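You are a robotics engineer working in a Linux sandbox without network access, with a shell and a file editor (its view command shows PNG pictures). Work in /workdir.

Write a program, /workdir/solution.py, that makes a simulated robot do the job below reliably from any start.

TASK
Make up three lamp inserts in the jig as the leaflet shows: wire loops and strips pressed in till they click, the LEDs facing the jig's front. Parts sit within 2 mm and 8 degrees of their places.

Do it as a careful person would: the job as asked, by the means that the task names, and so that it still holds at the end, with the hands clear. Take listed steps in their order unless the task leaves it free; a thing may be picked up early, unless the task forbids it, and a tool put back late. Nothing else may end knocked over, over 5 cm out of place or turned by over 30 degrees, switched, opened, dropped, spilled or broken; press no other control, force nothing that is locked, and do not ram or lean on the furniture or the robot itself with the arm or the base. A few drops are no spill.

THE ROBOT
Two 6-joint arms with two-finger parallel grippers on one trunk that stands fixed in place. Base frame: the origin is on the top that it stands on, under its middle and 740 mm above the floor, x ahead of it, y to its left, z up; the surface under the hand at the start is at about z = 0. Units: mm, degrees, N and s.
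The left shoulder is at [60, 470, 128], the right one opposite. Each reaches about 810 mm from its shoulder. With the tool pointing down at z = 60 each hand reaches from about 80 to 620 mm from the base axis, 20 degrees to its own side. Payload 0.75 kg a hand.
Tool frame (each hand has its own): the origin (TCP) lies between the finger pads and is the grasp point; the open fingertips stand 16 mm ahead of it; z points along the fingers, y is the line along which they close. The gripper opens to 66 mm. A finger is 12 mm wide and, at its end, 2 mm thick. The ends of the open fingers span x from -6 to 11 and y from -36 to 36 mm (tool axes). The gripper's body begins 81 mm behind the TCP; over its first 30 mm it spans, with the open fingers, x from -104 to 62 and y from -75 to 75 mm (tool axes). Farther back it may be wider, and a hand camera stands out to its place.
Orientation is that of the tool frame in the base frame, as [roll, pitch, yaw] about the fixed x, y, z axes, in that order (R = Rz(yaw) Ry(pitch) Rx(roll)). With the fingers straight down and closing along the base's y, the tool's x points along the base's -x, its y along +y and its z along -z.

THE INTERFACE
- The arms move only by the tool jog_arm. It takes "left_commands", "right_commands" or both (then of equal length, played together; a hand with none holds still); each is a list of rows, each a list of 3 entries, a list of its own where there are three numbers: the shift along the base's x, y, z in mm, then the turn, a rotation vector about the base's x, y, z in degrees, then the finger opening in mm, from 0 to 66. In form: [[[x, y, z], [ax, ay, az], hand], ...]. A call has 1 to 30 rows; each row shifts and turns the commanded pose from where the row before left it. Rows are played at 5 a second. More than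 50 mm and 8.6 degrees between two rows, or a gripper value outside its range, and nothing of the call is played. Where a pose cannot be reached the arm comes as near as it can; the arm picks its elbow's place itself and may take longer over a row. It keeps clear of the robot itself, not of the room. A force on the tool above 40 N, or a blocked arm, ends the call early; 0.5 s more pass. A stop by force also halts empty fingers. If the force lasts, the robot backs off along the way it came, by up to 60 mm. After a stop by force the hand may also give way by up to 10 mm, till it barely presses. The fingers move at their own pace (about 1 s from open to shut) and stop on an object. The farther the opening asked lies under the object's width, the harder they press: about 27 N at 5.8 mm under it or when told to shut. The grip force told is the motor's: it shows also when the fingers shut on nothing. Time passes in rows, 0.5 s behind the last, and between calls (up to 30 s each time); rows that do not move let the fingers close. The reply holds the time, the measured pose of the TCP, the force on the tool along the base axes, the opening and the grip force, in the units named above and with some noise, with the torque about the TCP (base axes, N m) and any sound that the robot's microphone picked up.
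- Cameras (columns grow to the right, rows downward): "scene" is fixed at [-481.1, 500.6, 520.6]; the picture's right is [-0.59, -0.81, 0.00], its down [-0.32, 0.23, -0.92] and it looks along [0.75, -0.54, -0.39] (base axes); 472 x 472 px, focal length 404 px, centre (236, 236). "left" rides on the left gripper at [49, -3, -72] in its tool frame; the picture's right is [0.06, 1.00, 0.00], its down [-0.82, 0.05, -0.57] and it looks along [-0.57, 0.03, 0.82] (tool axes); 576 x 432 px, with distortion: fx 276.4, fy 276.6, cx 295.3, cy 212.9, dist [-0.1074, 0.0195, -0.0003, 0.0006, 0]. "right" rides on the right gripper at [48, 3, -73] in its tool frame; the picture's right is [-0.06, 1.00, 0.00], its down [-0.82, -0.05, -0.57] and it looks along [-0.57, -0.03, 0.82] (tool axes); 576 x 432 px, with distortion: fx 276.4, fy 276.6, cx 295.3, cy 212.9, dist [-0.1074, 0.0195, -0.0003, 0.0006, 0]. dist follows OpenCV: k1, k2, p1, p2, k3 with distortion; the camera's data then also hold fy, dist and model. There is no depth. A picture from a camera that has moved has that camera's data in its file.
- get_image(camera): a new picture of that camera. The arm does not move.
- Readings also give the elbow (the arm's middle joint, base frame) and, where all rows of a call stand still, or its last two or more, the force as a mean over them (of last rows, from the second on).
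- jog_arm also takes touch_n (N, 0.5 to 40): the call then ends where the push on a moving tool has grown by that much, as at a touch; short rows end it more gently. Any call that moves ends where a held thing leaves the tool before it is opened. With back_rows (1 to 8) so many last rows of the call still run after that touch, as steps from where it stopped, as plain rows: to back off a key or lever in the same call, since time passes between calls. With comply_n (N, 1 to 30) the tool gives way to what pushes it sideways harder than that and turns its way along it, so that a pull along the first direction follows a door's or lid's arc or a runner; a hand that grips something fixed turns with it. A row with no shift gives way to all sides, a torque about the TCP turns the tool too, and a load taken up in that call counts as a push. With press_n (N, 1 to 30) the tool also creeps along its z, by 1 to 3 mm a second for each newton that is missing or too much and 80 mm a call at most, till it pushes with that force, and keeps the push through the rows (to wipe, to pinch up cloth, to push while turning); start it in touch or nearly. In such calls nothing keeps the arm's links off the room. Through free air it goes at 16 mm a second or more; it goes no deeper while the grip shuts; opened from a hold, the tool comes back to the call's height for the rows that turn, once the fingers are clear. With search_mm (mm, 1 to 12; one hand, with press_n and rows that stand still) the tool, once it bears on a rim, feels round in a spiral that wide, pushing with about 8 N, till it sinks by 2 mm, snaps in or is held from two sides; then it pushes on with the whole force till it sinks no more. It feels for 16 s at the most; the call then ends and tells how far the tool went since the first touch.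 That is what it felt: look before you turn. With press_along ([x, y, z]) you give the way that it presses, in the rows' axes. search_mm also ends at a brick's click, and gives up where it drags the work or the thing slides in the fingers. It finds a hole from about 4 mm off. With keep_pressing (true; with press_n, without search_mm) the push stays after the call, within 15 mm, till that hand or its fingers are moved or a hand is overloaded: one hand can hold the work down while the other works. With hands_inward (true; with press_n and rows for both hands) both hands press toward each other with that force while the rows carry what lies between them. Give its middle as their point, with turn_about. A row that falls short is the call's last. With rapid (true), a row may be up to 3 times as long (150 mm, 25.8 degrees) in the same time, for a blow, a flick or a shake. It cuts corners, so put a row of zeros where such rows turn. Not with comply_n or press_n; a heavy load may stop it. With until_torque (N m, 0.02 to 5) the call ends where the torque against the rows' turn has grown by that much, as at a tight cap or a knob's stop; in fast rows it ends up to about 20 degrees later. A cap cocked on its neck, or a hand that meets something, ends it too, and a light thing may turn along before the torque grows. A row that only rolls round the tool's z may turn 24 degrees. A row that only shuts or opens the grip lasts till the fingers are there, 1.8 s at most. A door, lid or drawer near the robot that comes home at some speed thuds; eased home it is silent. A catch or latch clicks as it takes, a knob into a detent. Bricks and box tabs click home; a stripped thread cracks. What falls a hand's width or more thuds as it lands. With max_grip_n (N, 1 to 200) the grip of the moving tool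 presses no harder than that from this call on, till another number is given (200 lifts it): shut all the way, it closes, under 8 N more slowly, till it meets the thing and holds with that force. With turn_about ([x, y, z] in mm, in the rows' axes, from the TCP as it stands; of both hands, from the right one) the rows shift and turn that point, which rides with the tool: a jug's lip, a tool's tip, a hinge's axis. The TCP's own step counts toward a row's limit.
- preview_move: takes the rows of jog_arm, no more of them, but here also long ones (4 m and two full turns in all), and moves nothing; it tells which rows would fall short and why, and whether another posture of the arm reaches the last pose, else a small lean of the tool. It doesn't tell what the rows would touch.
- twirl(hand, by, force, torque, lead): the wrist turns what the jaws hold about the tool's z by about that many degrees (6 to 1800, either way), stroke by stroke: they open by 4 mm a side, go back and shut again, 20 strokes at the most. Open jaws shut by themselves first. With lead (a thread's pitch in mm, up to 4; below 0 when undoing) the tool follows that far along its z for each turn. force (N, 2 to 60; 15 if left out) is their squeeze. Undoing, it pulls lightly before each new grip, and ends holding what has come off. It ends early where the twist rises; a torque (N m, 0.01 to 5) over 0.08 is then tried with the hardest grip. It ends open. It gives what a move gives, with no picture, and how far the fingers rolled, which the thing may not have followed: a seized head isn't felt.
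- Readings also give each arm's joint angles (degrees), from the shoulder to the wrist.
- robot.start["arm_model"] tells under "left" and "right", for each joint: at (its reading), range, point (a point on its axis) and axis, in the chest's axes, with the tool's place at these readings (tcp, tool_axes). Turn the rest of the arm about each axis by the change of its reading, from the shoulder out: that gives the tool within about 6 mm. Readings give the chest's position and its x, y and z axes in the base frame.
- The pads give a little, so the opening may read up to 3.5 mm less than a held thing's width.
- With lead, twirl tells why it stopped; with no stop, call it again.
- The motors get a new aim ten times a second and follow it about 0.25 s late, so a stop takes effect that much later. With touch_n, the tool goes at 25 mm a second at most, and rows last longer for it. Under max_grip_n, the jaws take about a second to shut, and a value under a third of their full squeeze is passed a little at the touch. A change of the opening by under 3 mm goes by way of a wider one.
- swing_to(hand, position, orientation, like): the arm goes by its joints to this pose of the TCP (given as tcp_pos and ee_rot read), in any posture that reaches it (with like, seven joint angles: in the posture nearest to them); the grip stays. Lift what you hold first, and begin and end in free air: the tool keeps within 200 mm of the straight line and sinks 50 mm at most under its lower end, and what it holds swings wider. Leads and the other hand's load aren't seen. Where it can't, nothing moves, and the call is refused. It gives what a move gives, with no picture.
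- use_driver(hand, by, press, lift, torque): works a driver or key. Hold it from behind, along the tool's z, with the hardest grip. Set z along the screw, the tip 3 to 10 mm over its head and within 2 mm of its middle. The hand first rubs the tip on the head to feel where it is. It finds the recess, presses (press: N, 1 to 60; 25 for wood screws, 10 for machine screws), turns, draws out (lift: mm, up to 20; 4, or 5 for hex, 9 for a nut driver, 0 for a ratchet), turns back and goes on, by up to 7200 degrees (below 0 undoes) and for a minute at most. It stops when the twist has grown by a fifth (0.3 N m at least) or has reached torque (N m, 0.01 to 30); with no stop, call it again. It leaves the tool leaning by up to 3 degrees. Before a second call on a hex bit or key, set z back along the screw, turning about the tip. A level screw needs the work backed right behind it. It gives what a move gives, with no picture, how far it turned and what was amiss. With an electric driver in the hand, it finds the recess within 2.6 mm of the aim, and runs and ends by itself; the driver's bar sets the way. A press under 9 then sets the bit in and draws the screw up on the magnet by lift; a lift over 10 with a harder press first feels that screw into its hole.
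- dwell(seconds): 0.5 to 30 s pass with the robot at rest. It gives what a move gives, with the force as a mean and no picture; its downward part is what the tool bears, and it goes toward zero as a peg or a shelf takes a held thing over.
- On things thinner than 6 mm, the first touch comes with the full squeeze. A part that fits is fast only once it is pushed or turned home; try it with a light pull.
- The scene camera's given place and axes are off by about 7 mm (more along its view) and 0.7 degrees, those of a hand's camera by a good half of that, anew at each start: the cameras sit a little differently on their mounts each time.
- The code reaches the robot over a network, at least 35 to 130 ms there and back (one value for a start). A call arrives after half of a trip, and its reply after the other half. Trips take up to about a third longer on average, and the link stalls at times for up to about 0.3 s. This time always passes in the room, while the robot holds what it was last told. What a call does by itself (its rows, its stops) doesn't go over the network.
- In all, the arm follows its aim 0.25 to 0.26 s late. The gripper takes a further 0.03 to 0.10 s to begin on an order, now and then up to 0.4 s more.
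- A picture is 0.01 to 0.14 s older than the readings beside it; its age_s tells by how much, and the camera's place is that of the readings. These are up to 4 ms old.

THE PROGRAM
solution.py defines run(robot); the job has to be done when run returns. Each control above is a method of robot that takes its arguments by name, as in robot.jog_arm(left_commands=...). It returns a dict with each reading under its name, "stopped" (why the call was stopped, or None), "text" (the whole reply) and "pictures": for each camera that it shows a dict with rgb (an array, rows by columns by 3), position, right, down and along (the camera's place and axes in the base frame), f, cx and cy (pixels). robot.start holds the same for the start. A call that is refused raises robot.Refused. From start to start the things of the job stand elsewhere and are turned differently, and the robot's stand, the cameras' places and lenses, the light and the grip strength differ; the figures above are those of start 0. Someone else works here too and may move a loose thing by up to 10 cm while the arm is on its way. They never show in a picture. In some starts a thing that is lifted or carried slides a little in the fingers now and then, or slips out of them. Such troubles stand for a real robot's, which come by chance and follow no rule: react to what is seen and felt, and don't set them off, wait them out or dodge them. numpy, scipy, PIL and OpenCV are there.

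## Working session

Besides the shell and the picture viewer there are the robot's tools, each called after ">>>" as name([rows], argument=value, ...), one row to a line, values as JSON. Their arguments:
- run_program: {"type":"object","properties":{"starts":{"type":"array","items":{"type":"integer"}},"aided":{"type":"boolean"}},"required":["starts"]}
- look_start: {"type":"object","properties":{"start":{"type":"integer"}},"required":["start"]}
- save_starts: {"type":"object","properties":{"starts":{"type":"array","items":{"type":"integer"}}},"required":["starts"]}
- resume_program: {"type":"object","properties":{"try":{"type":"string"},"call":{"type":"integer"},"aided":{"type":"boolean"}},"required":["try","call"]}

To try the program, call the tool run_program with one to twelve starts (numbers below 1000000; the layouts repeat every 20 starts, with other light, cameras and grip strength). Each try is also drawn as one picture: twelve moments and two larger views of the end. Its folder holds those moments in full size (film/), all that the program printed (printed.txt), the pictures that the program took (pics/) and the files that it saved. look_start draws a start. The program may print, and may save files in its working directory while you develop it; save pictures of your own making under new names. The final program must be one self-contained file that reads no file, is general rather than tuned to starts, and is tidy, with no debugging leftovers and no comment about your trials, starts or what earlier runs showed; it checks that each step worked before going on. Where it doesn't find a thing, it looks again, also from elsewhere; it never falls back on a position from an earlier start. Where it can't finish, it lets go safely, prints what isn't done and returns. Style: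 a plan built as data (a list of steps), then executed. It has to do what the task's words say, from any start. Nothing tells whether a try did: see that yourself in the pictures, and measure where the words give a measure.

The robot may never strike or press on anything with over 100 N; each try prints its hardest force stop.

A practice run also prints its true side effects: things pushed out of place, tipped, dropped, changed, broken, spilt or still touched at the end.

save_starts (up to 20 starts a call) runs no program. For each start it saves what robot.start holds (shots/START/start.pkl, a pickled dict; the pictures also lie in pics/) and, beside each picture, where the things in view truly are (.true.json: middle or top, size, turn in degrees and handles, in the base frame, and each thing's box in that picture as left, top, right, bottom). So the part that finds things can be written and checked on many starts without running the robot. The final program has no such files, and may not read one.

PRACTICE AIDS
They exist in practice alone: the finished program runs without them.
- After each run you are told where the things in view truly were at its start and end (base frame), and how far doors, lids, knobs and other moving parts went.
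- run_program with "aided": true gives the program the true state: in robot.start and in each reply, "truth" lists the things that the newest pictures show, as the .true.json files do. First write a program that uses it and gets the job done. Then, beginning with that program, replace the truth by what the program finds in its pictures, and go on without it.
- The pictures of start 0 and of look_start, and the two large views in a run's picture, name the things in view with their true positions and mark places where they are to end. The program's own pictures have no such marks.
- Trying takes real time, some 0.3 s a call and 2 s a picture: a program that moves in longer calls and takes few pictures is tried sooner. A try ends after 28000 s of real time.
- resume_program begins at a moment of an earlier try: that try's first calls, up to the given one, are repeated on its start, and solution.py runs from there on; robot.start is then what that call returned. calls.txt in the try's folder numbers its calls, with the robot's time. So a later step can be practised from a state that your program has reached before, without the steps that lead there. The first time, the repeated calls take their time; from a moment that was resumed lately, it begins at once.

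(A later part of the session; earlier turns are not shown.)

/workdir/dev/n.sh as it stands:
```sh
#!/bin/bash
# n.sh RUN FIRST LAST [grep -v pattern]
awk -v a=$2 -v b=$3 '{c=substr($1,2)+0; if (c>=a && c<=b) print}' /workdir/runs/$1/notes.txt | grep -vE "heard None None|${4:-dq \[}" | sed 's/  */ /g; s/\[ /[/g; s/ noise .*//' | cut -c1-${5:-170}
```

```bash
cd /workdir; dev/n.sh 021_start2 226 246 "dq \[|step|settled"; echo; dev/n.sh 021_start5 240 275 "dq \[|step|settled"
```

```text
[226] see cap True 0.73 inn [-0.61 0.1 1.22 0.21 0.39 0.78] prior [3.25 3.24 3.13 1. 0.97 1.41]
[226] see loop True 0.79 inn [0.12 0.07 1. -0.25 -0.21 -0.09] prior [0.27 1.42 1.21 2.5 0.64 0.65]
[226] doubt True [0.39 1.01 1.26 2.42 0.73 0.8 ] pinch [-0.31 0.01 -0.07 -0.04 -0.18 0.03]
[229] see cap True 0.70 inn [0.06 -0.26 -0.62 -0.05 -0.04 0.01] prior [0.41 0.51 0.82 0.46 0.44 0.49]
[229] see loop True 0.87 inn [0.16 -0.3 0.34 -1.86 -0.36 -0.09] prior [0.23 1.03 1.14 2.51 0.59 0.64]
[229] doubt True [0.27 0.84 1.2 2.12 0.64 0.72] pinch [-0.38 0.02 -0.01 -0.1 -0.72 0.07]
[230] press 0 [-0.49 0.25 -2.68 -0.07 -0.15 -0.1 ] False [-0.8, -2.4, 1.7]
[231] press 0 [-0.87 -1.39 -0.61 -0.35 -0.03 -0.18] False [-1.0, 0.0, 3.7]
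[232] heard snap None
[232] press 0 [-0.67 -1.71 1.97 -0.23 -0.02 -0.4 ] True [-1.9, -4.0, 4.6]
[233] heard pop None
[233] eased [-0.74 -1.57 2.16 -0.17 0.12 -0.7 ] False [0.2, 0.1, 1.1]
[234] see cap True 0.70 inn [-0.14 -0. -0.41 -0.06 -0.02 0.08] prior [0.33 0.39 0.6 0.36 0.34 0.36]
[234] see loop True 0.89 inn [0.2 1.02 0.21 -0.69 -0.23 -0.14] prior [0.21 0.98 1.2 2.31 0.56 0.64]
[234] doubt True [0.25 0.93 1.23 2.29 0.61 0.7 ] pinch [0.13 0.03 0.2 -0.15 -0.87 0.11]
[235] heard snap None
[236] see cap False 0.30 inn [0.77 -1.27 2.93 0.15 0.06 0.42] prior [0.33 0.42 0.54 0.31 0.29 0.3 ]
[236] see loop True 0.67 inn [0.09 0.73 -0.45 -0.54 0.17 -0.08] prior [0.2 1.01 1.23 2.4 0.54 0.64]
[236] doubt True [0.38 1.04 1.32 2.3 0.6 0.7 ] pinch [0.45 0.04 0.43 -0.13 -0.91 0.12]
[238] press 0 [-0.54 0.7 -3.38 0.37 -0.13 0.06] False [-1.6, -2.7, 2.1]
[239] press 0 [-0.74 -0.76 -2.1 0.11 -0.16 0.44] False [-1.0, -1.7, 3.4]
[240] press 0 [-0.4 -1.16 -0.28 0.14 -0.25 0.47] False [-1.7, -1.8, 2.0]
[241] heard pop None
[241] press 0 [-1.22 -2.33 1.37 -0.03 -0.06 0.16] False [-0.2, 0.1, 3.0]
[242] heard snap None
[242] press 0 [-0.84 -2.39 2.07 -0.02 -0.19 0.31] True [-1.2, -3.0, 4.0]
[243] eased [-0.4 -2.03 2.28 0.1 -0.21 0.23] True [-0.5, 1.3, 1.5]
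[246] see cap True 0.68 inn [0.48 0.09 0.28 0.16 0.09 0.79] prior [0.6 0.64 0.73 0.32 0.3 0.31]
[246] see loop True 0.87 inn [0.42 -0.55 0.12 -0.05 -0.25 -0.58] prior [0.44 0.5 0.69 1.04 1.03 2.02]
[246] seated True [True] [0.18 -0.18 0.14 0.22 0.05 -0.62]
[246] == 9 front loop in the right ring wall 453
[246] chosen loop 0.00 right [243.04 -181.37 11.98] 1.90 0.00

[240] see cap False 0.00 inn [0. 0. 0. 0. 0. 0.] prior [5.05 3.54 4.53 0.82 0.93 1.13]
[240] see loop False 0.00 inn [0. 0. 0. 0. 0. 0.] prior [5.03 3.59 4.56 1.16 1.21 1.6 ]
[240] see loop False 0.00 inn [0. 0. 0. 0. 0. 0.] prior [5.04 3.46 4.53 1.11 1.16 1.46]
[240] see strip True 0.73 inn [0.4 6.92 -1.1 0.91 -0.67 -0.18] prior [0.85 6.82 3.24 6.5 0.88 0.88]
[240] doubt True [4.89 4.32 4.63 2.8 0.97 1.42] pinch [-1.4 -0. 2.71 0.18 -1.76 -0.36]
[243] see cap True 0.66 inn [0.06 -0.16 0.19 0.31 -0.07 -0.18] prior [0.75 0.5 0.62 0.53 0.55 0.67]
[243] see loop True 0.87 inn [-0.01 0.17 0.05 0.21 -0.03 -0.25] prior [0.64 0.43 0.54 0.91 0.89 1.25]
[243] see loop True 0.84 inn [-0.65 -0.52 -0.41 -0.56 0.09 -0.08] prior [0.62 0.41 0.56 0.84 0.82 1.07]
[243] see strip True 0.35 inn [-1.22 -0.31 1.51 0.05 -0.14 1. ] prior [4.9 4.3 4.69 2.89 0.91 1.33]
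[244] see cap False 0.00 inn [0. 0. 0. 0. 0. 0.] prior [2.62 2.16 1.72 0.62 0.83 1.02]
[244] see loop True 0.54 inn [13.1 8.52 6.01 0.93 -0.65 -0.79] prior [2.61 2.2 1.75 1. 1.12 1.52]
[244] see loop False 0.03 inn [-1.17 1.65 -1.08 0.16 -0.62 0.65] prior [0.61 1.44 0.93 0.89 1.02 1.26]
[244] see strip True 0.77 inn [-0.02 -0.25 -0.51 -0.42 -0.23 -0.18] prior [0.21 1.38 0.83 0.87 0.31 0.84]
[244] doubt True [0.5 0.45 0.5 0.77 0.81 1.25] pinch [-0.75 0.01 2.94 0.27 -2.18 -0.39]
[246] see cap True 0.66 inn [-0.27 -0.3 -0.08 0. 0.01 -0.05] prior [0.59 0.41 0.52 0.41 0.43 0.5 ]
[246] see loop True 0.87 inn [-0.01 0.22 -0.1 0.25 -0.05 -0.35] prior [0.55 0.37 0.47 0.83 0.8 1.16]
[246] see loop True 0.83 inn [-0.52 -0.37 -0.33 -0.55 0.51 0.31] prior [0.53 0.36 0.47 0.74 0.75 0.91]
[246] see strip True 0.33 inn [1.4 0.71 1.14 0.26 -0.35 2.16] prior [0.8 0.98 0.79 1.04 0.76 1.19]
[247] see cap False 0.00 inn [0. 0. 0. 0. 0. 0.] prior [0.73 1.32 0.85 0.55 0.74 0.93]
[247] see loop False 0.00 inn [1.32 1.38 0.33 -0.01 0.05 -0.35] prior [0.66 1.33 0.85 0.93 0.98 1.39]
[247] see loop False -0.00 inn [-0.73 0.82 0.44 0.22 0.08 0.48] prior [0.75 1.33 0.89 0.83 0.97 1.18]
[247] see strip True 0.79 inn [0.01 -1.69 0.8 -0.05 -0.25 -0.19] prior [0.17 1.25 0.76 0.76 0.27 0.83]
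[247] doubt True [0.65 0.44 0.56 0.65 0.76 1.2 ] pinch [-0.76 0.03 2.61 0.27 -2.26 -0.42]
[248] press 0 [0.5 0.23 -6.34 -0.09 -0.48 -0.27] False [-2.3, 6.8, 1.4]
[249] press 0 [0.49 0.79 -3.92 -0.09 -0.77 -0.48] False [-3.1, 5.5, 2.3]
[250] press 0 [0.92 1.26 -3.08 0.05 -0.67 -0.23] False [-1.9, 3.3, 2.5]
[251] press 0 [0.78 1.66 -2.38 0.08 -0.77 -0.33] False [-2.1, 4.1, 2.6]
[252] press 0 [1.08 2.46 -0.62 0.26 -0.68 -0.12] False [-1.7, 5.9, 2.5]
[253] press 0 [1.25 2.22 1.29 0.15 -0.91 -0.24] False [-2.4, 4.8, 3.1]
[254] press 0 [0.94 2.69 3. 0.16 -0.8 -0.16] False [-4.0, 6.1, 1.8]
[255] press 0 [1.71 2.8 6.13 -0.03 -0.87 0. ] False [-4.3, 6.7, 2.3]
[256] heard pop None
[256] press 0 [2. 2.54 8.47 -0.16 -1.18 -0.06] False [-3.1, 6.8, 2.7]
[257] press 0 [1.8 3.71 7.17 0.21 -1.1 -0.04] False [-2.2, 2.7, 1.4]
[258] eased [2.06 3.01 8.27 -0.09 -1.02 0.1 ] False [-1.2, 1.8, 0.7]
[259] see cap True 0.53 inn [0.75 -0.3 -0.07 0.05 -0.46 -0.91] prior [0.52 0.38 0.47 0.34 0.37 0.42]
[259] see loop True 0.73 inn [-0.04 0.22 -0.3 0.25 0.19 -0.05] prior [0.52 0.35 0.43 0.79 0.78 1.14]
[259] see loop True 0.54 inn [0.79 -0.84 -0.88 1.27 1.36 0.49] prior [0.49 0.33 0.44 0.68 0.71 0.81]
[259] see strip True 0.48 inn [0.38 0.57 1.87 -0.63 1.38 3.41] prior [0.89 1.2 1.01 1.15 0.72 1.16]
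[260] see cap False 0.25 inn [2.37 0.79 -2.42 0.17 -0.01 0.05] prior [0.74 1.21 0.94 0.53 0.71 0.9 ]
[260] see loop True 0.31 inn [-1.09 -0.35 -1.3 -0.25 0.21 -0.43] prior [0.7 1.23 0.95 0.9 0.96 1.37]
[260] see loop False 0.20 inn [-0.99 -0.16 -2.33 0.16 -0.15 0.09] prior [0.51 1.12 0.79 0.8 0.92 1.12]
[260] see strip True 0.81 inn [-0. 1.01 -0.84 -0.25 -0.24 -0.16] prior [0.16 1.15 0.71 0.78 0.26 0.82]
[260] doubt True [0.46 0.38 0.54 0.64 0.7 1.12] pinch [-0.99 0.05 2.81 0.14 -1.99 -0.47]
[263] see cap True 0.58 inn [0.08 -0.07 -0.15 0.22 -0.32 -0.9 ] prior [0.49 0.37 0.45 0.32 0.34 0.38]
[263] see loop True 0.83 inn [-0.12 0.21 -0.04 0.49 0.17 0.07] prior [0.48 0.33 0.41 0.76 0.75 1.07]
[263] see loop True 0.61 inn [1.36 -0.11 -1.23 0.97 3.01 -0.71] prior [0.46 0.32 0.42 0.65 0.69 0.78]
[263] see strip True 0.30 inn [1.27 0.48 0.96 0.05 -0.39 1.86] prior [0.88 1.05 1.15 0.98 0.69 1.1 ]
[264] see cap False 0.00 inn [0. 0. 0. 0. 0. 0.] prior [0.85 1.15 0.88 0.5 0.68 0.85]
[264] see loop False 0.07 inn [-1.36 -0.45 0.08 -0.32 0.32 0.42] prior [0.78 1.14 0.87 0.86 0.91 1.24]
[264] see loop True 0.54 inn [-3.1 0.66 -0.91 -0.04 -0.07 -0.02] prior [0.86 1.17 0.93 0.77 0.91 1.1 ]
[264] see strip True 0.83 inn [0.01 0.53 -1.2 -0.33 -0.23 -0.1 ] prior [0.15 1.06 0.69 0.68 0.25 0.81]
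[264] doubt True [0.5 0.39 0.48 0.59 0.68 1.09] pinch [-0.92 0.08 3.62 0.07 -1.93 -0.52]
[273] press 0 [-0.77 0.51 -5.37 -2.27 0.17 -0.67] False [-3.0, 6.0, 1.8]
[274] press 0 [-0.06 1.45 -3.33 -2.1 -0.27 -0.82] False [-3.3, 4.7, 3.4]
[275] press 0 [-0.22 2.69 -3.67 -1.73 0.06 -0.5 ] False [-1.3, 2.6, 2.6]
```

```bash
cd /workdir; ls; wc -l src/*; cat dev/build.sh; cat dev/harness.py
```

```text
__pycache__
dev
pics
runs
shots
solution.py
src
start0
survey.py
view
   64 src/a_math.py
   69 src/b_shapes_core.py
  105 src/b_shapes_parts.py
  238 src/c_vision.py
   57 src/d_kinematics.py
  153 src/e_room.py
   72 src/f_belief.py
  239 src/g_arm.py
  148 src/h_things.py
  283 src/i_bench.py
  104 src/j_grasps.py
  284 src/k_work.py
 1816 total
#!/bin/bash
# build.sh LAST LOUD [RESUME]
cd /workdir; { cat src/*.py; echo; echo "LAST, LOUD, RESUME = ${1:-99}, ${2:-0}, '${3}'"; cat dev/harness.py; } > solution.py; python3 -m py_compile solution.py


import pickle, time, traceback, os, sys, io
np.set_printoptions(precision=2, suppress=True, linewidth=220)
NOTES, MEASURES, REC = [], [], None
def DEBUG(level, *what):
    call = REC.count if REC else 0
    if level == 3:
        _, photo, thing, guess, doubt, found, good = what
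        MEASURES.append((call, thing.kind.name, guess, found.at, found.score, good, doubt, photo.arm.camera.local, photo.width,
                         [(t.kind.name, inv(photo.at) @ t.at) for t in BENCH.things if t is not thing and t.kind is not LEAFLET]))
        what = ('  see', thing.kind.name, good, round(found.score, 2), 'inn', twist_of(inv(guess) @ found.at), 'prior', np.sqrt(np.diag(doubt)), 'noise', np.sqrt(np.diag(noise_of(found, thing.kind))))
    line = f'[{call}] ' + ' '.join(f'{w:.2f}' if isinstance(w, float) else str(w) for w in what)
    NOTES.append(line)
    if level <= LOUD: print(line)
class Recorder:
    def __init__(s, robot, count=0):
        s._r = robot; s.start = robot.start; s.Refused = robot.Refused; s.log = {count: ('start', {}, robot.start)}; s.t0 = time.time(); s.count = count
    def __getattr__(s, name):
        def call(**k):
            r = getattr(s._r, name)(**k); s.count += 1; s.log[s.count] = (name, k, r); return r
        return call
def named():
    grasps = {id(g): f'HANDLING[{k}].grasps[{n}]' for k in ('CAP', 'LOOP', 'STRIP') for n, g in enumerate(HANDLING[globals()[k]].grasps)}
    return grasps | {id(v): k for k, v in globals().items() if isinstance(v, (Kind, Recorder)) or isinstance(v, type) and v.__module__ == Kind.__module__}
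def save_state(path, state):
    names = named()
    class P(pickle.Pickler):
        def persistent_id(s, o):
            if isinstance(o, Photo): return 'NOTHING'
            return names.get(id(o))
        def reducer_override(s, o):
            if id(type(o)) in names: return object.__new__, (type(o),), o.__dict__
            return NotImplemented
    with open(path, 'wb') as f: P(f).dump(state)
NOTHING = None
def load_state(path):
    class U(pickle.Unpickler):
        def persistent_load(s, k): return eval(k)
    return U(open(path, 'rb')).load()
def run(robot):
    global REC, BENCH
    REC = Recorder(robot); first = 0
    try:
        if RESUME:
            BENCH, first, REC.count = load_state(RESUME); REC.log = {}
            for k, v in dict(lost=[]).items(): BENCH.__dict__.setdefault(k, v)
        else: BENCH = Bench(REC)
        for n in range(first, min(LAST, len(PLAN) + 1)):
            DEBUG(1, '==', n, PLAN[n - 1].name if n else 'survey', 'wall', round(time.time() - REC.t0))
            if n == 0: BENCH.survey()
            else:
                carry_out(BENCH, PLAN[n - 1])
                if not PLAN[n - 1].done(BENCH): DEBUG(0, 'NOT DONE', n); break
            save_state(f'state{n + 1}.pkl', (BENCH, n + 1, REC.count))
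        else:
            for arm in BENCH.arms.values(): BENCH.park(arm)
    except Exception: DEBUG(0, traceback.format_exc())
    pickle.dump((REC.log, MEASURES), open('log.pkl', 'wb')); open('notes.txt', 'w').write('\n'.join(NOTES))
    print('calls', REC.count, 'pics', sum(n == 'get_image' for n, _, _ in REC.log.values()), 'wall', round(time.time() - REC.t0), 'cpu', round(time.process_time()))
```

```bash
cd /workdir; cat src/k_work.py
```

```text
# ---------------------------------------------------------------- taking a part and putting it in

# how far a part may be from where it is taken to be: in the fingers (the tool's axes), and in its seat
PINCHED, SLID = np.array([(0.6, 0.15, 0.6, 0.6, 1.5, 0.6), (1.0, 0.05, 1.0, 0.2, 2.0, 0.2)])
SEATED = np.array((0.4, 0.4, 0.5, 1.0, 1.0, 2.0))
GRASPING, HOVERING = np.array([(0.8, 0.8, 1.0, 1.5, 1.5, 1.2), (0.6, 0.6, 1.4, 1.5, 1.5, 1.2)])
SEARCH = [(0, 0), (0, 0), (0, 0.7), (0.7, 0), (0, -0.7), (-0.7, 0), (0, 0), (0, 1.4), (0, -1.4), (1.4, 0), (-1.4, 0)]


def glance(bench, arm, part, grasp, cues):
    """Looks at a strip's face, since the grasp shows only its edge."""
    tools = [part.at @ flat(0, 0, 0, yaw) @ backed(grasp.coming, STANDOFF + 10) for yaw in (40, -40, 28, -28)]
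    tools.sort(key=lambda tool: tool[:3, 2] @ part.at[:3, 0] > 0)
    gaps = bench.room(arm).clearance(inverse(arm.side, np.array(tools)))
    if gaps.max() > 8 and bench.reach(arm, tools[np.argmax(gaps > 8)]):
        bench.look(arm, *cues)


def sight(bench, arm, part, cues):
    """Measures a part that is about to be taken. One that has left the table's spot is given up for lost."""
    if bench.look(arm, *cues)[-1]:
        return
    bench.belief.loosen(part.index, SEATED * 3)
    if not bench.measure(bench.photo, part):
        part.misses += (arm.grasp,)
        if part.parent is None:
            bench.forget(part)
        raise Trouble(f"the {part.kind.name} isn't seen where it was")


def pick_up(bench, way):
    arm, part, grasp = way.arm, way.part, way.grasp
    arm.opening, arm.grasp = grasp.opening, grasp
    cues = [part] if part.parent is None else [part.parent, part]
    bench.make_room(arm, backed(part.at @ grasp.coming, STANDOFF), part.at @ grasp.coming)
    if part.kind is STRIP:
        glance(bench, arm, part, grasp, cues)
    bench.travel(arm, backed(part.at @ grasp.coming, STANDOFF))
    for distance in (16, 0):
        sight(bench, arm, part, cues)
        arm.settle(backed(part.at @ grasp.coming, distance), TIP, GRASPING * (2.5 if distance else 1), 6)
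    before = inv(arm.at) @ part.at
    arm.set_opening(0)
    DEBUG(1, "shut", arm.width, arm.squeeze, twist_of(before @ grasp.coming))
    if not grasp.holds(arm.width):
        part.misses += (grasp,)
        bench.belief.loosen(part.index, SEATED * 2)
        arm.set_opening(grasp.opening)
        raise Trouble(f"the fingers didn't get hold of the {part.kind.name}")
    off = twist_of(pose(-TIP) @ before @ grasp.coming @ pose(TIP)) * (1, 0, 1, 0, 1, 0)
    arm.pinch.put(pose(TIP), PINCHED, arm)
    askew = np.r_[np.zeros(5), grasp.skew / 2]
    part.put(nudge(off) @ pose(-TIP) @ inv(grasp.tool) @ nudge(-askew), 0.7 * askew, arm.pinch)
    arm.glide(pose(Z * HANDLING[part.kind].lift) @ arm.at, 0.2)


class Insertion:
    """Brings the part that an arm holds into a seat of a holder."""

    def __init__(self, bench, arm, holder, seat):
        self.bench, self.arm, self.part, self.holder, self.seat = bench, arm, bench.held(arm), holder, seat
        self.handling, self.watcher = HANDLING[self.part.kind], None

    @property
    def point(self):
        return (inv(self.arm.at) @ self.part.at)[:3, 3]

    def seated(self, height=0.0, aside=(0, 0)):
        """The tool's pose with the part that far from its seat."""
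        return self.holder.at @ self.seat @ pose((*aside, height)) @ inv(self.part.at) @ self.arm.at

    def over(self, height, aside=(0, 0)):
        """The tool's pose, that high over the mouth, from which the shoulder alone lowers the part into it."""
        entered = inverse(self.arm.side, self.seated(self.handling.mouth - 1, aside))
        return forward(self.arm.side, entered + self.arm.shoulder_turn(entered, self.point, height + 1))

    def left(self):
        return self.arm.error(self.seated(), self.point)

    def look(self, slid):
        """Measures the part and its holder. Tells whether the part was seen, and its place over the seat is well known."""
        bench, seen = self.bench, False
        if not self.arm.grasp.holds(self.arm.width):
            raise Trouble(f"the {self.part.kind.name} has left the fingers")
        bench.belief.loosen(self.arm.pinch.index, SLID * slid)
        fitted = [thing for thing in bench.things if thing.parent is self.holder and self.part.kind is STRIP]
        for arm in filter(None, (self.watcher, self.arm)):
            found = bench.look(arm, self.holder, *fitted, self.part)[-1]
            if not found and not seen:
                bench.belief.loosen(self.arm.pinch.index, SLID * 3)
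                found = bench.measure(bench.photo, self.part)
            seen |= found
        doubt = np.sqrt(np.diag(bench.belief.expect(self.holder, self.part)[1]))
        DEBUG(1, "doubt", seen, doubt, "pinch", bench.belief.mean[self.arm.pinch.index])
        return seen and doubt[:2].max() < 1.3

    def post_watcher(self, bearing):
        """Brings the other hand's camera to where it sees the part and its seat."""
        other, place = self.bench.other(self.arm), self.holder.at @ self.seat @ pose(Z * (self.handling.mouth + 8))
        other.opening = WIDE
        postures = [self.arm.joints, *inverse(self.arm.side, np.array([self.over(25), self.seated()]))]
        tool = self.bench.vantage(other, place, 30, bearing, (130, 160, 195, 235, 280), postures)
        if tool is not None and self.bench.reach(other, tool):
            self.watcher = other

    def approach(self):
        bench = self.bench
        if self.part.kind is STRIP:
            self.post_watcher(25)
        if not self.watcher:
            bench.make_room(self.arm, self.over(25), self.seated())
        bench.travel(self.arm, self.over(25))
        bench.belief.loosen(self.holder.index, SEATED * 0.5 * self.handling.clicks)
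        self.look(1)

    def hover(self, aside):
        """Brings the part just over the mouth, until a look calls for little change. Tells whether it is sure to be there."""
        self.arm.settle(self.over(3.5, aside), self.point, HOVERING * 2, 4)
        for _ in range(3):
            sure = self.look(0.4)
            off = self.arm.error(self.over(3, aside), self.point)
            self.arm.settle(self.over(3, aside), self.point, HOVERING)
            if norm(off[:2]) < 2.2 and norm(off[3:]) < 4:
                return sure
        return False

    def lower(self):
        """Lowers the part to where it is in the funnel or through it."""
        arm, handling = self.arm, self.handling
        for _ in range(4):
            steps = arm.shoulder_turn(arm.joints, self.point, self.left()[2] + handling.throat - 2)
            arm.advance(steps, False)
            if -self.left()[2] < handling.mouth + 1.2:
                return
            DEBUG(1, "lower", self.left())
            arm.note_droop(np.sign(steps), 0.4)

    def press(self):
        """Pushes the part down, the harder the longer it sticks, then eases off. Tells whether it went home."""
        arm, handling, force, before = self.arm, self.handling, 0, np.inf
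        for _ in range(20):
            left = self.left()
            height = -left[2]
            DEBUG(1, "press", force, left, arm.clicked, arm.reply[arm.side + "_ft_force"])
            stuck, before = before - height < 0.6, height
            down = force > 0 and stuck and height < 1.5
            force += 3 * stuck
            limit = 6 if height > handling.throat - 0.5 else handling.push
            if (arm.clicked if handling.clicks else down) or force > limit or norm(left[:2]) > 4 or norm(left[3:]) > 8:
                break
            arm.push(arm.steps_for(np.r_[0, 0, -1 if stuck else -3, 0.7 * left[3:]], self.point, HOVERING), -Z * force, self.point)
        arm.push(np.zeros(6), -Z * 1.5, self.point)
        DEBUG(1, "eased", self.left(), arm.clicked, arm.reply[arm.side + "_ft_force"])
        return arm.clicked if handling.clicks else down

    def run(self):
        self.approach()
        for attempt, aside in enumerate(SEARCH):
            if attempt and attempt % 2 == 0:
                self.post_watcher((25, 60, 0)[attempt // 2 % 3])
            if self.hover(aside) or attempt > 2:
                self.arm.clicked = False
                self.lower()
                if self.press():
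                    return
                self.look(0.5)
                self.arm.glide(pose(Z * (self.left()[2] + self.handling.mouth + 5)) @ self.arm.at, 0.2)
        raise Trouble(f"the {self.part.kind.name} doesn't go in")


def let_go(arm, part, local, sigmas, parent=None):
    arm.set_opening(arm.grasp.width + 7)
    part.put(local, sigmas, parent)
    arm.glide(backed(arm.at, STANDOFF), 0.2)


def put_in(bench, arm, holder, seat):
    """Puts the held part in, lets go, and checks that it stayed clicked and sits right."""
    insertion, part = Insertion(bench, arm, holder, seat), bench.held(arm)
    insertion.run()
    let_go(arm, part, seat, SEATED, holder)
    stayed, arm.clicked = arm.clicked == HANDLING[part.kind].clicks, False
    seen = [bench.look(each, holder, part)[-1] for each in filter(None, (arm, insertion.watcher))]
    off = twist_of(inv(seat) @ part.local)
    DEBUG(1, "seated", stayed, seen, off)
    part.home = stayed and any(seen) and norm(off[:3]) < 2 and norm(off[3:]) < 6
    if not part.home:
        raise Trouble(f"the {part.kind.name} doesn't sit right")


def set_down(bench, arm, spot):
    """Stands the held part on the table."""
    part = bench.held(arm)
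    insertion = Insertion(bench, arm, Frame(bench.belief, spot, np.zeros(6)), np.eye(4))
    bench.travel(arm, insertion.seated(35))
    bench.look(arm, part)
    arm.settle(insertion.seated(7), insertion.point, HOVERING * 3, 4)
    insertion.press()
    let_go(arm, part, flat(*part.at[:2, 3], 0, yaw_of(part.at)), np.array(STANDING) * (0.1, 0.1, 1, 1, 1, 0.5))
    bench.look(arm, part)


def find_again(bench):
    """Looks for the caps that aren't known, first round the place where one was last seen."""
    place = bench.lost[-1][1] if bench.lost else bench.all(JIG)[0].at[:3, 3] * [1, 1, 0]
    for photo in bench.outlooks(place):
        bench.find_caps([photo])
        if len(bench.all(CAP)) == 3:
            return


def recover(bench):
    """After a trouble, takes stock of what the hands hold and draws them back from what they may touch."""
    for arm in bench.arms.values():
        if arm.reply["stopped"]:
            arm.swing(arm.read + arm.droop)
        part = bench.held(arm)
        if part and not arm.grasp.holds(arm.width):
            bench.forget(part)
            part = None
        if bench.room(arm).clearance(arm.joints)[0] < 8:
            arm.glide(pose(Z * 25) @ arm.at if part else backed(arm.at, STANDOFF), 0.2)


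# ---------------------------------------------------------------- the plan

class Step:
    """A part goes into a ring, if it is a cap, or else into a seat of the cap in that ring."""
    TRIES = 6

    def __init__(self, name, kind, ring, seat):
        self.name, self.kind, self.ring, self.seat = f"{name} in the {('right', 'middle', 'left')[ring]} ring", kind, ring, seat

    def holder(self, bench):
        ring = bench.all(RING)[self.ring]
        return ring if self.kind is CAP else next((cap for cap in bench.all(CAP) if cap.parent is ring and cap.home), None)

    def occupant(self, bench):
        holder = self.holder(bench)
        return next((part for part in bench.all(self.kind) if holder and part.parent is holder and np.allclose(part.nominal, self.seat)), None)

    def done(self, bench):
        return getattr(self.occupant(bench), "home", False)

    def fetch(self, bench):
        """Picks up a part for this step, by a grasp that can also put it in. Gives the arm that holds it."""
        goal, occupant = self.holder(bench).at @ self.seat, self.occupant(bench)
        if self.kind is CAP and len(bench.all(CAP)) < 3:
            find_again(bench)
        parts = [occupant] if occupant else bench.loose(self.kind)
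        if not parts:
            raise Trouble(f"no {self.kind.name} is found")
        way = choose(bench, parts, [goal])
        if self.kind is CAP and way.cost > 12 and (stopover := choose_stopover(bench, parts, goal)).cost + 5 < way.cost:
            DEBUG(1, "stopover", stopover.cost, stopover.arm.side, stopover.part.at[:3, 3], stopover.goal[:3, 3], twist_of(stopover.grasp.coming))
            pick_up(bench, stopover)
            set_down(bench, stopover.arm, stopover.goal)
            way = choose(bench, [stopover.part], [goal])
        DEBUG(1, "chosen", self.kind.name, way.cost, way.arm.side, way.part.at[:3, 3], way.grasp.width, way.grasp.cost)
        if np.isinf(way.cost):
            raise Trouble(f"no hand can take a {self.kind.name} there")
        pick_up(bench, way)
        return way.arm

    def do(self, bench):
        holding = [arm for arm in bench.arms.values() if bench.held(arm)]
        put_in(bench, holding[0] if holding else self.fetch(bench), self.holder(bench), self.seat)


PLAN = ([Step("cap", CAP, ring, np.eye(4)) for ring in (0, 2, 1)]
        + [Step(name, LOOP, ring, pose((x, 0, 3.8))) for ring in (2, 1, 0) for name, x in (("back loop", -POST_X), ("front loop", POST_X))]
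        + [Step("strip", STRIP, ring, pose((0, 0, 12.7))) for ring in (0, 1, 2)])


def carry_out(bench, step):
    for _ in range(step.TRIES):
        try:
            return step.do(bench)
        except Trouble as trouble:
            print(f"{step.name}: {trouble}")
            DEBUG(1, "TROUBLE", trouble)
            recover(bench)
```

```bash
cd /workdir; cat src/a_math.py src/b_shapes_core.py src/b_shapes_parts.py
```

```text
import itertools
import re
from functools import cached_property

import cv2
import numpy as np
from scipy.optimize import least_squares
from scipy.spatial.transform import Rotation

# ---------------------------------------------------------------- poses (4 x 4 matrices; mm and degrees)

X, Y, Z = np.eye(3)


def turn(vector):
    return Rotation.from_rotvec(np.array(vector, float), degrees=True).as_matrix()


def turn_of(matrix):
    return Rotation.from_matrix(matrix[:3, :3]).as_rotvec(degrees=True)


def pose(place=(0, 0, 0), rotation=None):
    result = np.eye(4)
    result[:3, 3] = place
    if rotation is not None:
        result[:3, :3] = rotation
    return result


def flat(x, y, z=0.0, yaw=0.0):
    return pose((x, y, z), turn(Z * yaw))


def nudge(twist):
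    return pose(twist[:3], turn(twist[3:]))


def twist_of(matrix):
    return np.r_[matrix[:3, 3], turn_of(matrix)]


def inv(matrix):
    return pose(-matrix[:3, :3].T @ matrix[:3, 3], matrix[:3, :3].T)


def apply(matrix, points):
    return np.asarray(points, float) @ matrix[:3, :3].T + matrix[:3, 3]


def yaw_of(matrix):
    return np.degrees(np.arctan2(matrix[1, 0], matrix[0, 0]))


def norm(vector):
    return float(np.linalg.norm(vector))


def wrap(angle, period=360.0):
    return (angle + period / 2) % period - period / 2


def spread(*sigmas):
    return np.diag(np.square(np.array(sigmas, float)))


# ---------------------------------------------------------------- shapes of the parts and fixtures

WOOD, WHITE, SHADE, GREY = (165, 130, 82), (190, 190, 182), (135, 128, 122), (118, 126, 124)
DARK, BLACK, COPPER = (62, 64, 60), (24, 22, 22), (120, 76, 45)
BLUE, NAVY, PLATE, BOARD = (55, 80, 125), (26, 42, 72), (78, 58, 54), (100, 75, 46)
STEEL, RUST = (135, 140, 160), (105, 48, 28)

BOARD_TOP, POST_X, POST_TOP, TOWER_TOP, STRIP_LENGTH = 12.0, 11.92, 9.74, 21.2, 288.0
RINGS = [flat(0, y, 0, 180) for y in (-90, 0, 90)]
LOOP_HOLDERS = [flat(x, y, 0, 90) for x in (-26, 26) for y in (-45, 0, 45)]
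STRIP_HOLDERS = [flat(0, y, 0, 180) for y in (58, 0, -58)]


def oblong(x0, x1, y0, y1, z):
    return np.array([[x0, y0, z], [x1, y0, z], [x1, y1, z], [x0, y1, z]], float)


def centred(x, y, half_x, half_y, z):
    return oblong(x - half_x, x + half_x, y - half_y, y + half_y, z)


def circle(radius, z, sides=32, start=0.0, end=360.0):
    angles = np.radians(np.linspace(start, end, sides + 1))
    return np.stack([radius * np.cos(angles), radius * np.sin(angles), np.full(sides + 1, float(z))], 1)


class Shape:
    """Quads, anticlockwise from outside, in patches of one colour each. What lies over `height` isn't matched."""

    def __init__(self, height=np.inf):
        self.height = height
        self.quads, self.patch, self.colours = np.zeros((0, 4, 3)), np.zeros(0, int), np.zeros((0, 3))

    @property
    def corners(self):
        return self.quads[self.quads[..., 2] <= self.height]

    def add(self, quads, colour):
        quads = np.reshape(quads, (-1, 4, 3))
        self.patch = np.r_[self.patch, np.full(len(quads), len(self.colours))]
        self.quads, self.colours = np.concatenate([self.quads, quads]), np.vstack([self.colours, colour])
        return self

    def strip(self, first, second, colour, patches=1):
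        """The surface between two lines."""
        for quads in np.array_split(np.stack([first[:-1], first[1:], second[1:], second[:-1]], 1), patches):
            self.add(quads, colour)
        return self

    def sleeve(self, first, second, colour, patches=4):
        """The surface between two closed outlines."""
        return self.strip(np.vstack([first, first[:1]]), np.vstack([second, second[:1]]), colour, patches)

    def block(self, top, foot, colour, side):
        return self.add(top, colour).sleeve(top * [1, 1, 0] + Z * foot, top, side)

    def socket(self, outlines, foot, colour, side, funnel):
        """A post with a funnelled hole, from the outlines of its top, its mouth and its throat."""
        top, mouth, throat = outlines
        self.sleeve(top * [1, 1, 0] + Z * foot, top, side).sleeve(top, mouth, colour, 1)
        return self.sleeve(mouth, throat, funnel).add(throat, DARK)

    def join(self, other, at):
        self.patch = np.r_[self.patch, other.patch + len(self.colours)]
        self.quads = np.concatenate([self.quads, apply(at, other.quads)])
        self.colours = np.vstack([self.colours, other.colours])
        return self


def cap_shape():
    """Origin under the middle of the disc, x toward the tab."""
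    shape = Shape()
    profile = ((21, 0), (21, 1.86), (19.75, 1.86), (19.75, 3.76), (18.41, 3.76), (18.41, 1.36), (0, 1.36))
    for outer, inner, colour in zip(profile, profile[1:], (SHADE, WHITE, SHADE, WHITE, GREY, GREY)):
        shape.strip(circle(*outer), circle(*inner), colour, 4 if inner[0] else 1)
    shape.block(centred(0, 0, 6.48, 12.76, 12.54), 1.36, WHITE, SHADE)
    tower = [centred(0, 0, 3.18, 7.59, TOWER_TOP), centred(0, 0, 2.4, 6.81, TOWER_TOP), centred(0, 0, 1, 5.35, 19.24)]
    shape.socket(tower, 12.54, WHITE, SHADE, SHADE)
    for x, y in itertools.product((POST_X, -POST_X), (6.95, -6.95)):
        post = [centred(x, y, half, half, z) for half, z in ((2.85, POST_TOP), (2.23, POST_TOP), (0.72, 7.92))]
        shape.socket(post, 1.36, GREY, DARK, (85, 90, 88))
    shape.block(oblong(19.8, 25.31, -2.46, 2.46, 3.8), 0, WHITE, SHADE)
    shape.block(oblong(9.1, 14.3, -3.97, 3.97, 4.93), 1.36, COPPER, DARK)
    shape.add([centred(3.5, 10.89, 1.5, 0.3, 12.6), centred(3.5, 10.89, 0.3, 1.5, 12.6)], DARK)
    shape.add([centred(0, y, 2.4, 0.3, 12.6) for y in (7.81, -7.81)], DARK)
    return shape.add([centred(0, y, 2.29, 1.71, 12.6) for y in (11.05, -11.05)], (110, 100, 96))


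def loop_shape():
    """Origin between the tips of the pins, z up, y from leg to leg."""
    def wire(path, radius):
        along = np.gradient(path, axis=0)
        across = np.cross(along / np.linalg.norm(along, axis=1, keepdims=True), X)
        section = circle(radius, 0, 8)[None]
        rings = path[:, None] + section[..., :1] * X + section[..., 1:2] * across[:, None]
        return np.stack([rings[:-1, :-1], rings[:-1, 1:], rings[1:, 1:], rings[1:, :-1]], 2)

    arch = [(0, 7.05 * x, 17.36 + 6.68 * y) for x, y, _ in circle(1, 0, 10, 0, 180)]
    body = wire(np.array([(0, 7.05, 5), (0, 7.05, 16.4), *arch, (0, -7.05, 16.4), (0, -7.05, 5)]), 0.95)
    shape = Shape()
    for part in np.split(body, (2, 5, 9, 12)):
        shape.add(part, (185, 183, 180))
    for y in (7.05, -7.05):
        shape.add(wire(np.array([(0, y, 0), (0, y, 5.0)]), 0.5), (110, 105, 100))
    return shape


def strip_shape():
    """Origin in the middle of the lower end, z up, the LEDs toward x."""
    shape, heights = Shape(100), np.linspace(0, STRIP_LENGTH, 25)[:, None] * Z
    edges = [corner + heights for corner in centred(0, 0, 0.5, 5, 0)]
    for first, second, colour in zip(edges, np.roll(edges, -1, 0), (RUST, STEEL, RUST, RUST)):
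        shape.strip(second, first, colour, 8)
    face = pose(X * 0.7, turn(Y * 90))
    shape.add(apply(face, [centred(-15.3, y, 1.0, 1.0, 0) for y in (2.5, -2.5)]), (150, 125, 110))
    shape.add(apply(face, [centred(-25.8, -0.8, 2.2, 0.9, 0), centred(-25.8, 2.8, 2.2, 0.6, 0)]), (70, 70, 80))
    return shape.add(apply(face, [centred(-z, 0, 1.7, 1.6, 0) for z in np.arange(50, 280, 28.0)]), (175, 170, 120))


def ring_shape():
    """Origin in the middle, on the plate; the gap is toward x."""
    def outline(radius, z):
        line = circle(radius, z, 17, 10, 350)
        line[[0, -1], 1] = 3.84, -3.84
        return line

    lines = [outline(*corner) for corner in ((27.2, 0), (27.2, 6.48), (23.53, 6.48), (21.59, 4.04), (21.59, 0))]
    ring = Shape()
    for outer, inner, colour, patches in zip(lines, lines[1:], (NAVY, BLUE, BLUE, NAVY), (4, 2, 6, 4)):
        ring.strip(outer, inner, colour, patches)
    return ring.add([lines[n][0] for n in (0, 1, 2, 4)], NAVY).add([lines[n][-1] for n in (4, 2, 1, 0)], NAVY)


def plate_shape():
    """The jig without its rings. Origin in the middle one, on the plate; the front is toward -x."""
    shape = Shape().block(oblong(-52, 43.7, -139.8, 139.8, 0), -BOARD_TOP, PLATE, (40, 25, 20))
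    return shape.add(oblong(-48.6, -37.4, -48.2, 48.2, 0.2), (170, 168, 160))


def rack_shape(board, holder, slot, height, seats):
    """Origin in the middle of the board's top."""
    shape = Shape().block(centred(0, 0, *board, 0), -BOARD_TOP, BOARD, (60, 42, 22))
    top, mouth = centred(0, 0, *holder, height), centred(0, 0, *slot, height)
    for seat in seats:
        shape.join(Shape().sleeve(top * [1, 1, 0], top, (36, 54, 90)).sleeve(top, mouth, BLUE, 1).add(mouth, NAVY), seat)
    return shape


def finger_shape(opening):
    """Both fingers, in the tool's frame."""
    tip, middle = oblong(-1.3, 8.6, 0, 2, 16), oblong(-16.2, 16.7, 4.1, 20, -25)
    root, carriage = oblong(-27, 25, 7, 25, -55), oblong(-27, 25, 7, 25, -75)
    finger = Shape().add(tip, BLACK).sleeve(middle, tip, BLACK).sleeve(root, middle, BLACK).sleeve(carriage, root, BLACK)
    shape = Shape().join(finger, pose(Y * opening / 2))
    finger.quads = (finger.quads * [1, -1, 1])[:, ::-1]
    return shape.join(finger, pose(-Y * opening / 2))


def finger_edges(opening):
    """Points on the edges that a hand's camera sees as the outline of its fingers, and those edges' directions."""
    edges = (((16.74, 20.05, -25), (8.57, 2.05, 16), 24), ((7.7, 0, 16), (-0.4, 0, 16), 5), ((-1.28, -0.09, 16), (-21.65, 5.61, -40), 24))
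    points, directions = [], []
    for sign, (first, last, count) in itertools.product((1, -1), edges):
        line = (np.linspace(first, last, count + 2)[1:-1] + Y * opening / 2) * [1, sign, 1]
        points.append(line)
        directions.append(np.gradient(line, axis=0) * sign)
    return np.concatenate(points), np.concatenate(directions)


def leaflet_shape():
    """Origin in the middle of the face's lower edge; it faces -x and leans back."""
    return Shape().join(Shape().add(oblong(0, 297, -210, 210, 0), WHITE), pose(rotation=turn(Y * -63)))
```

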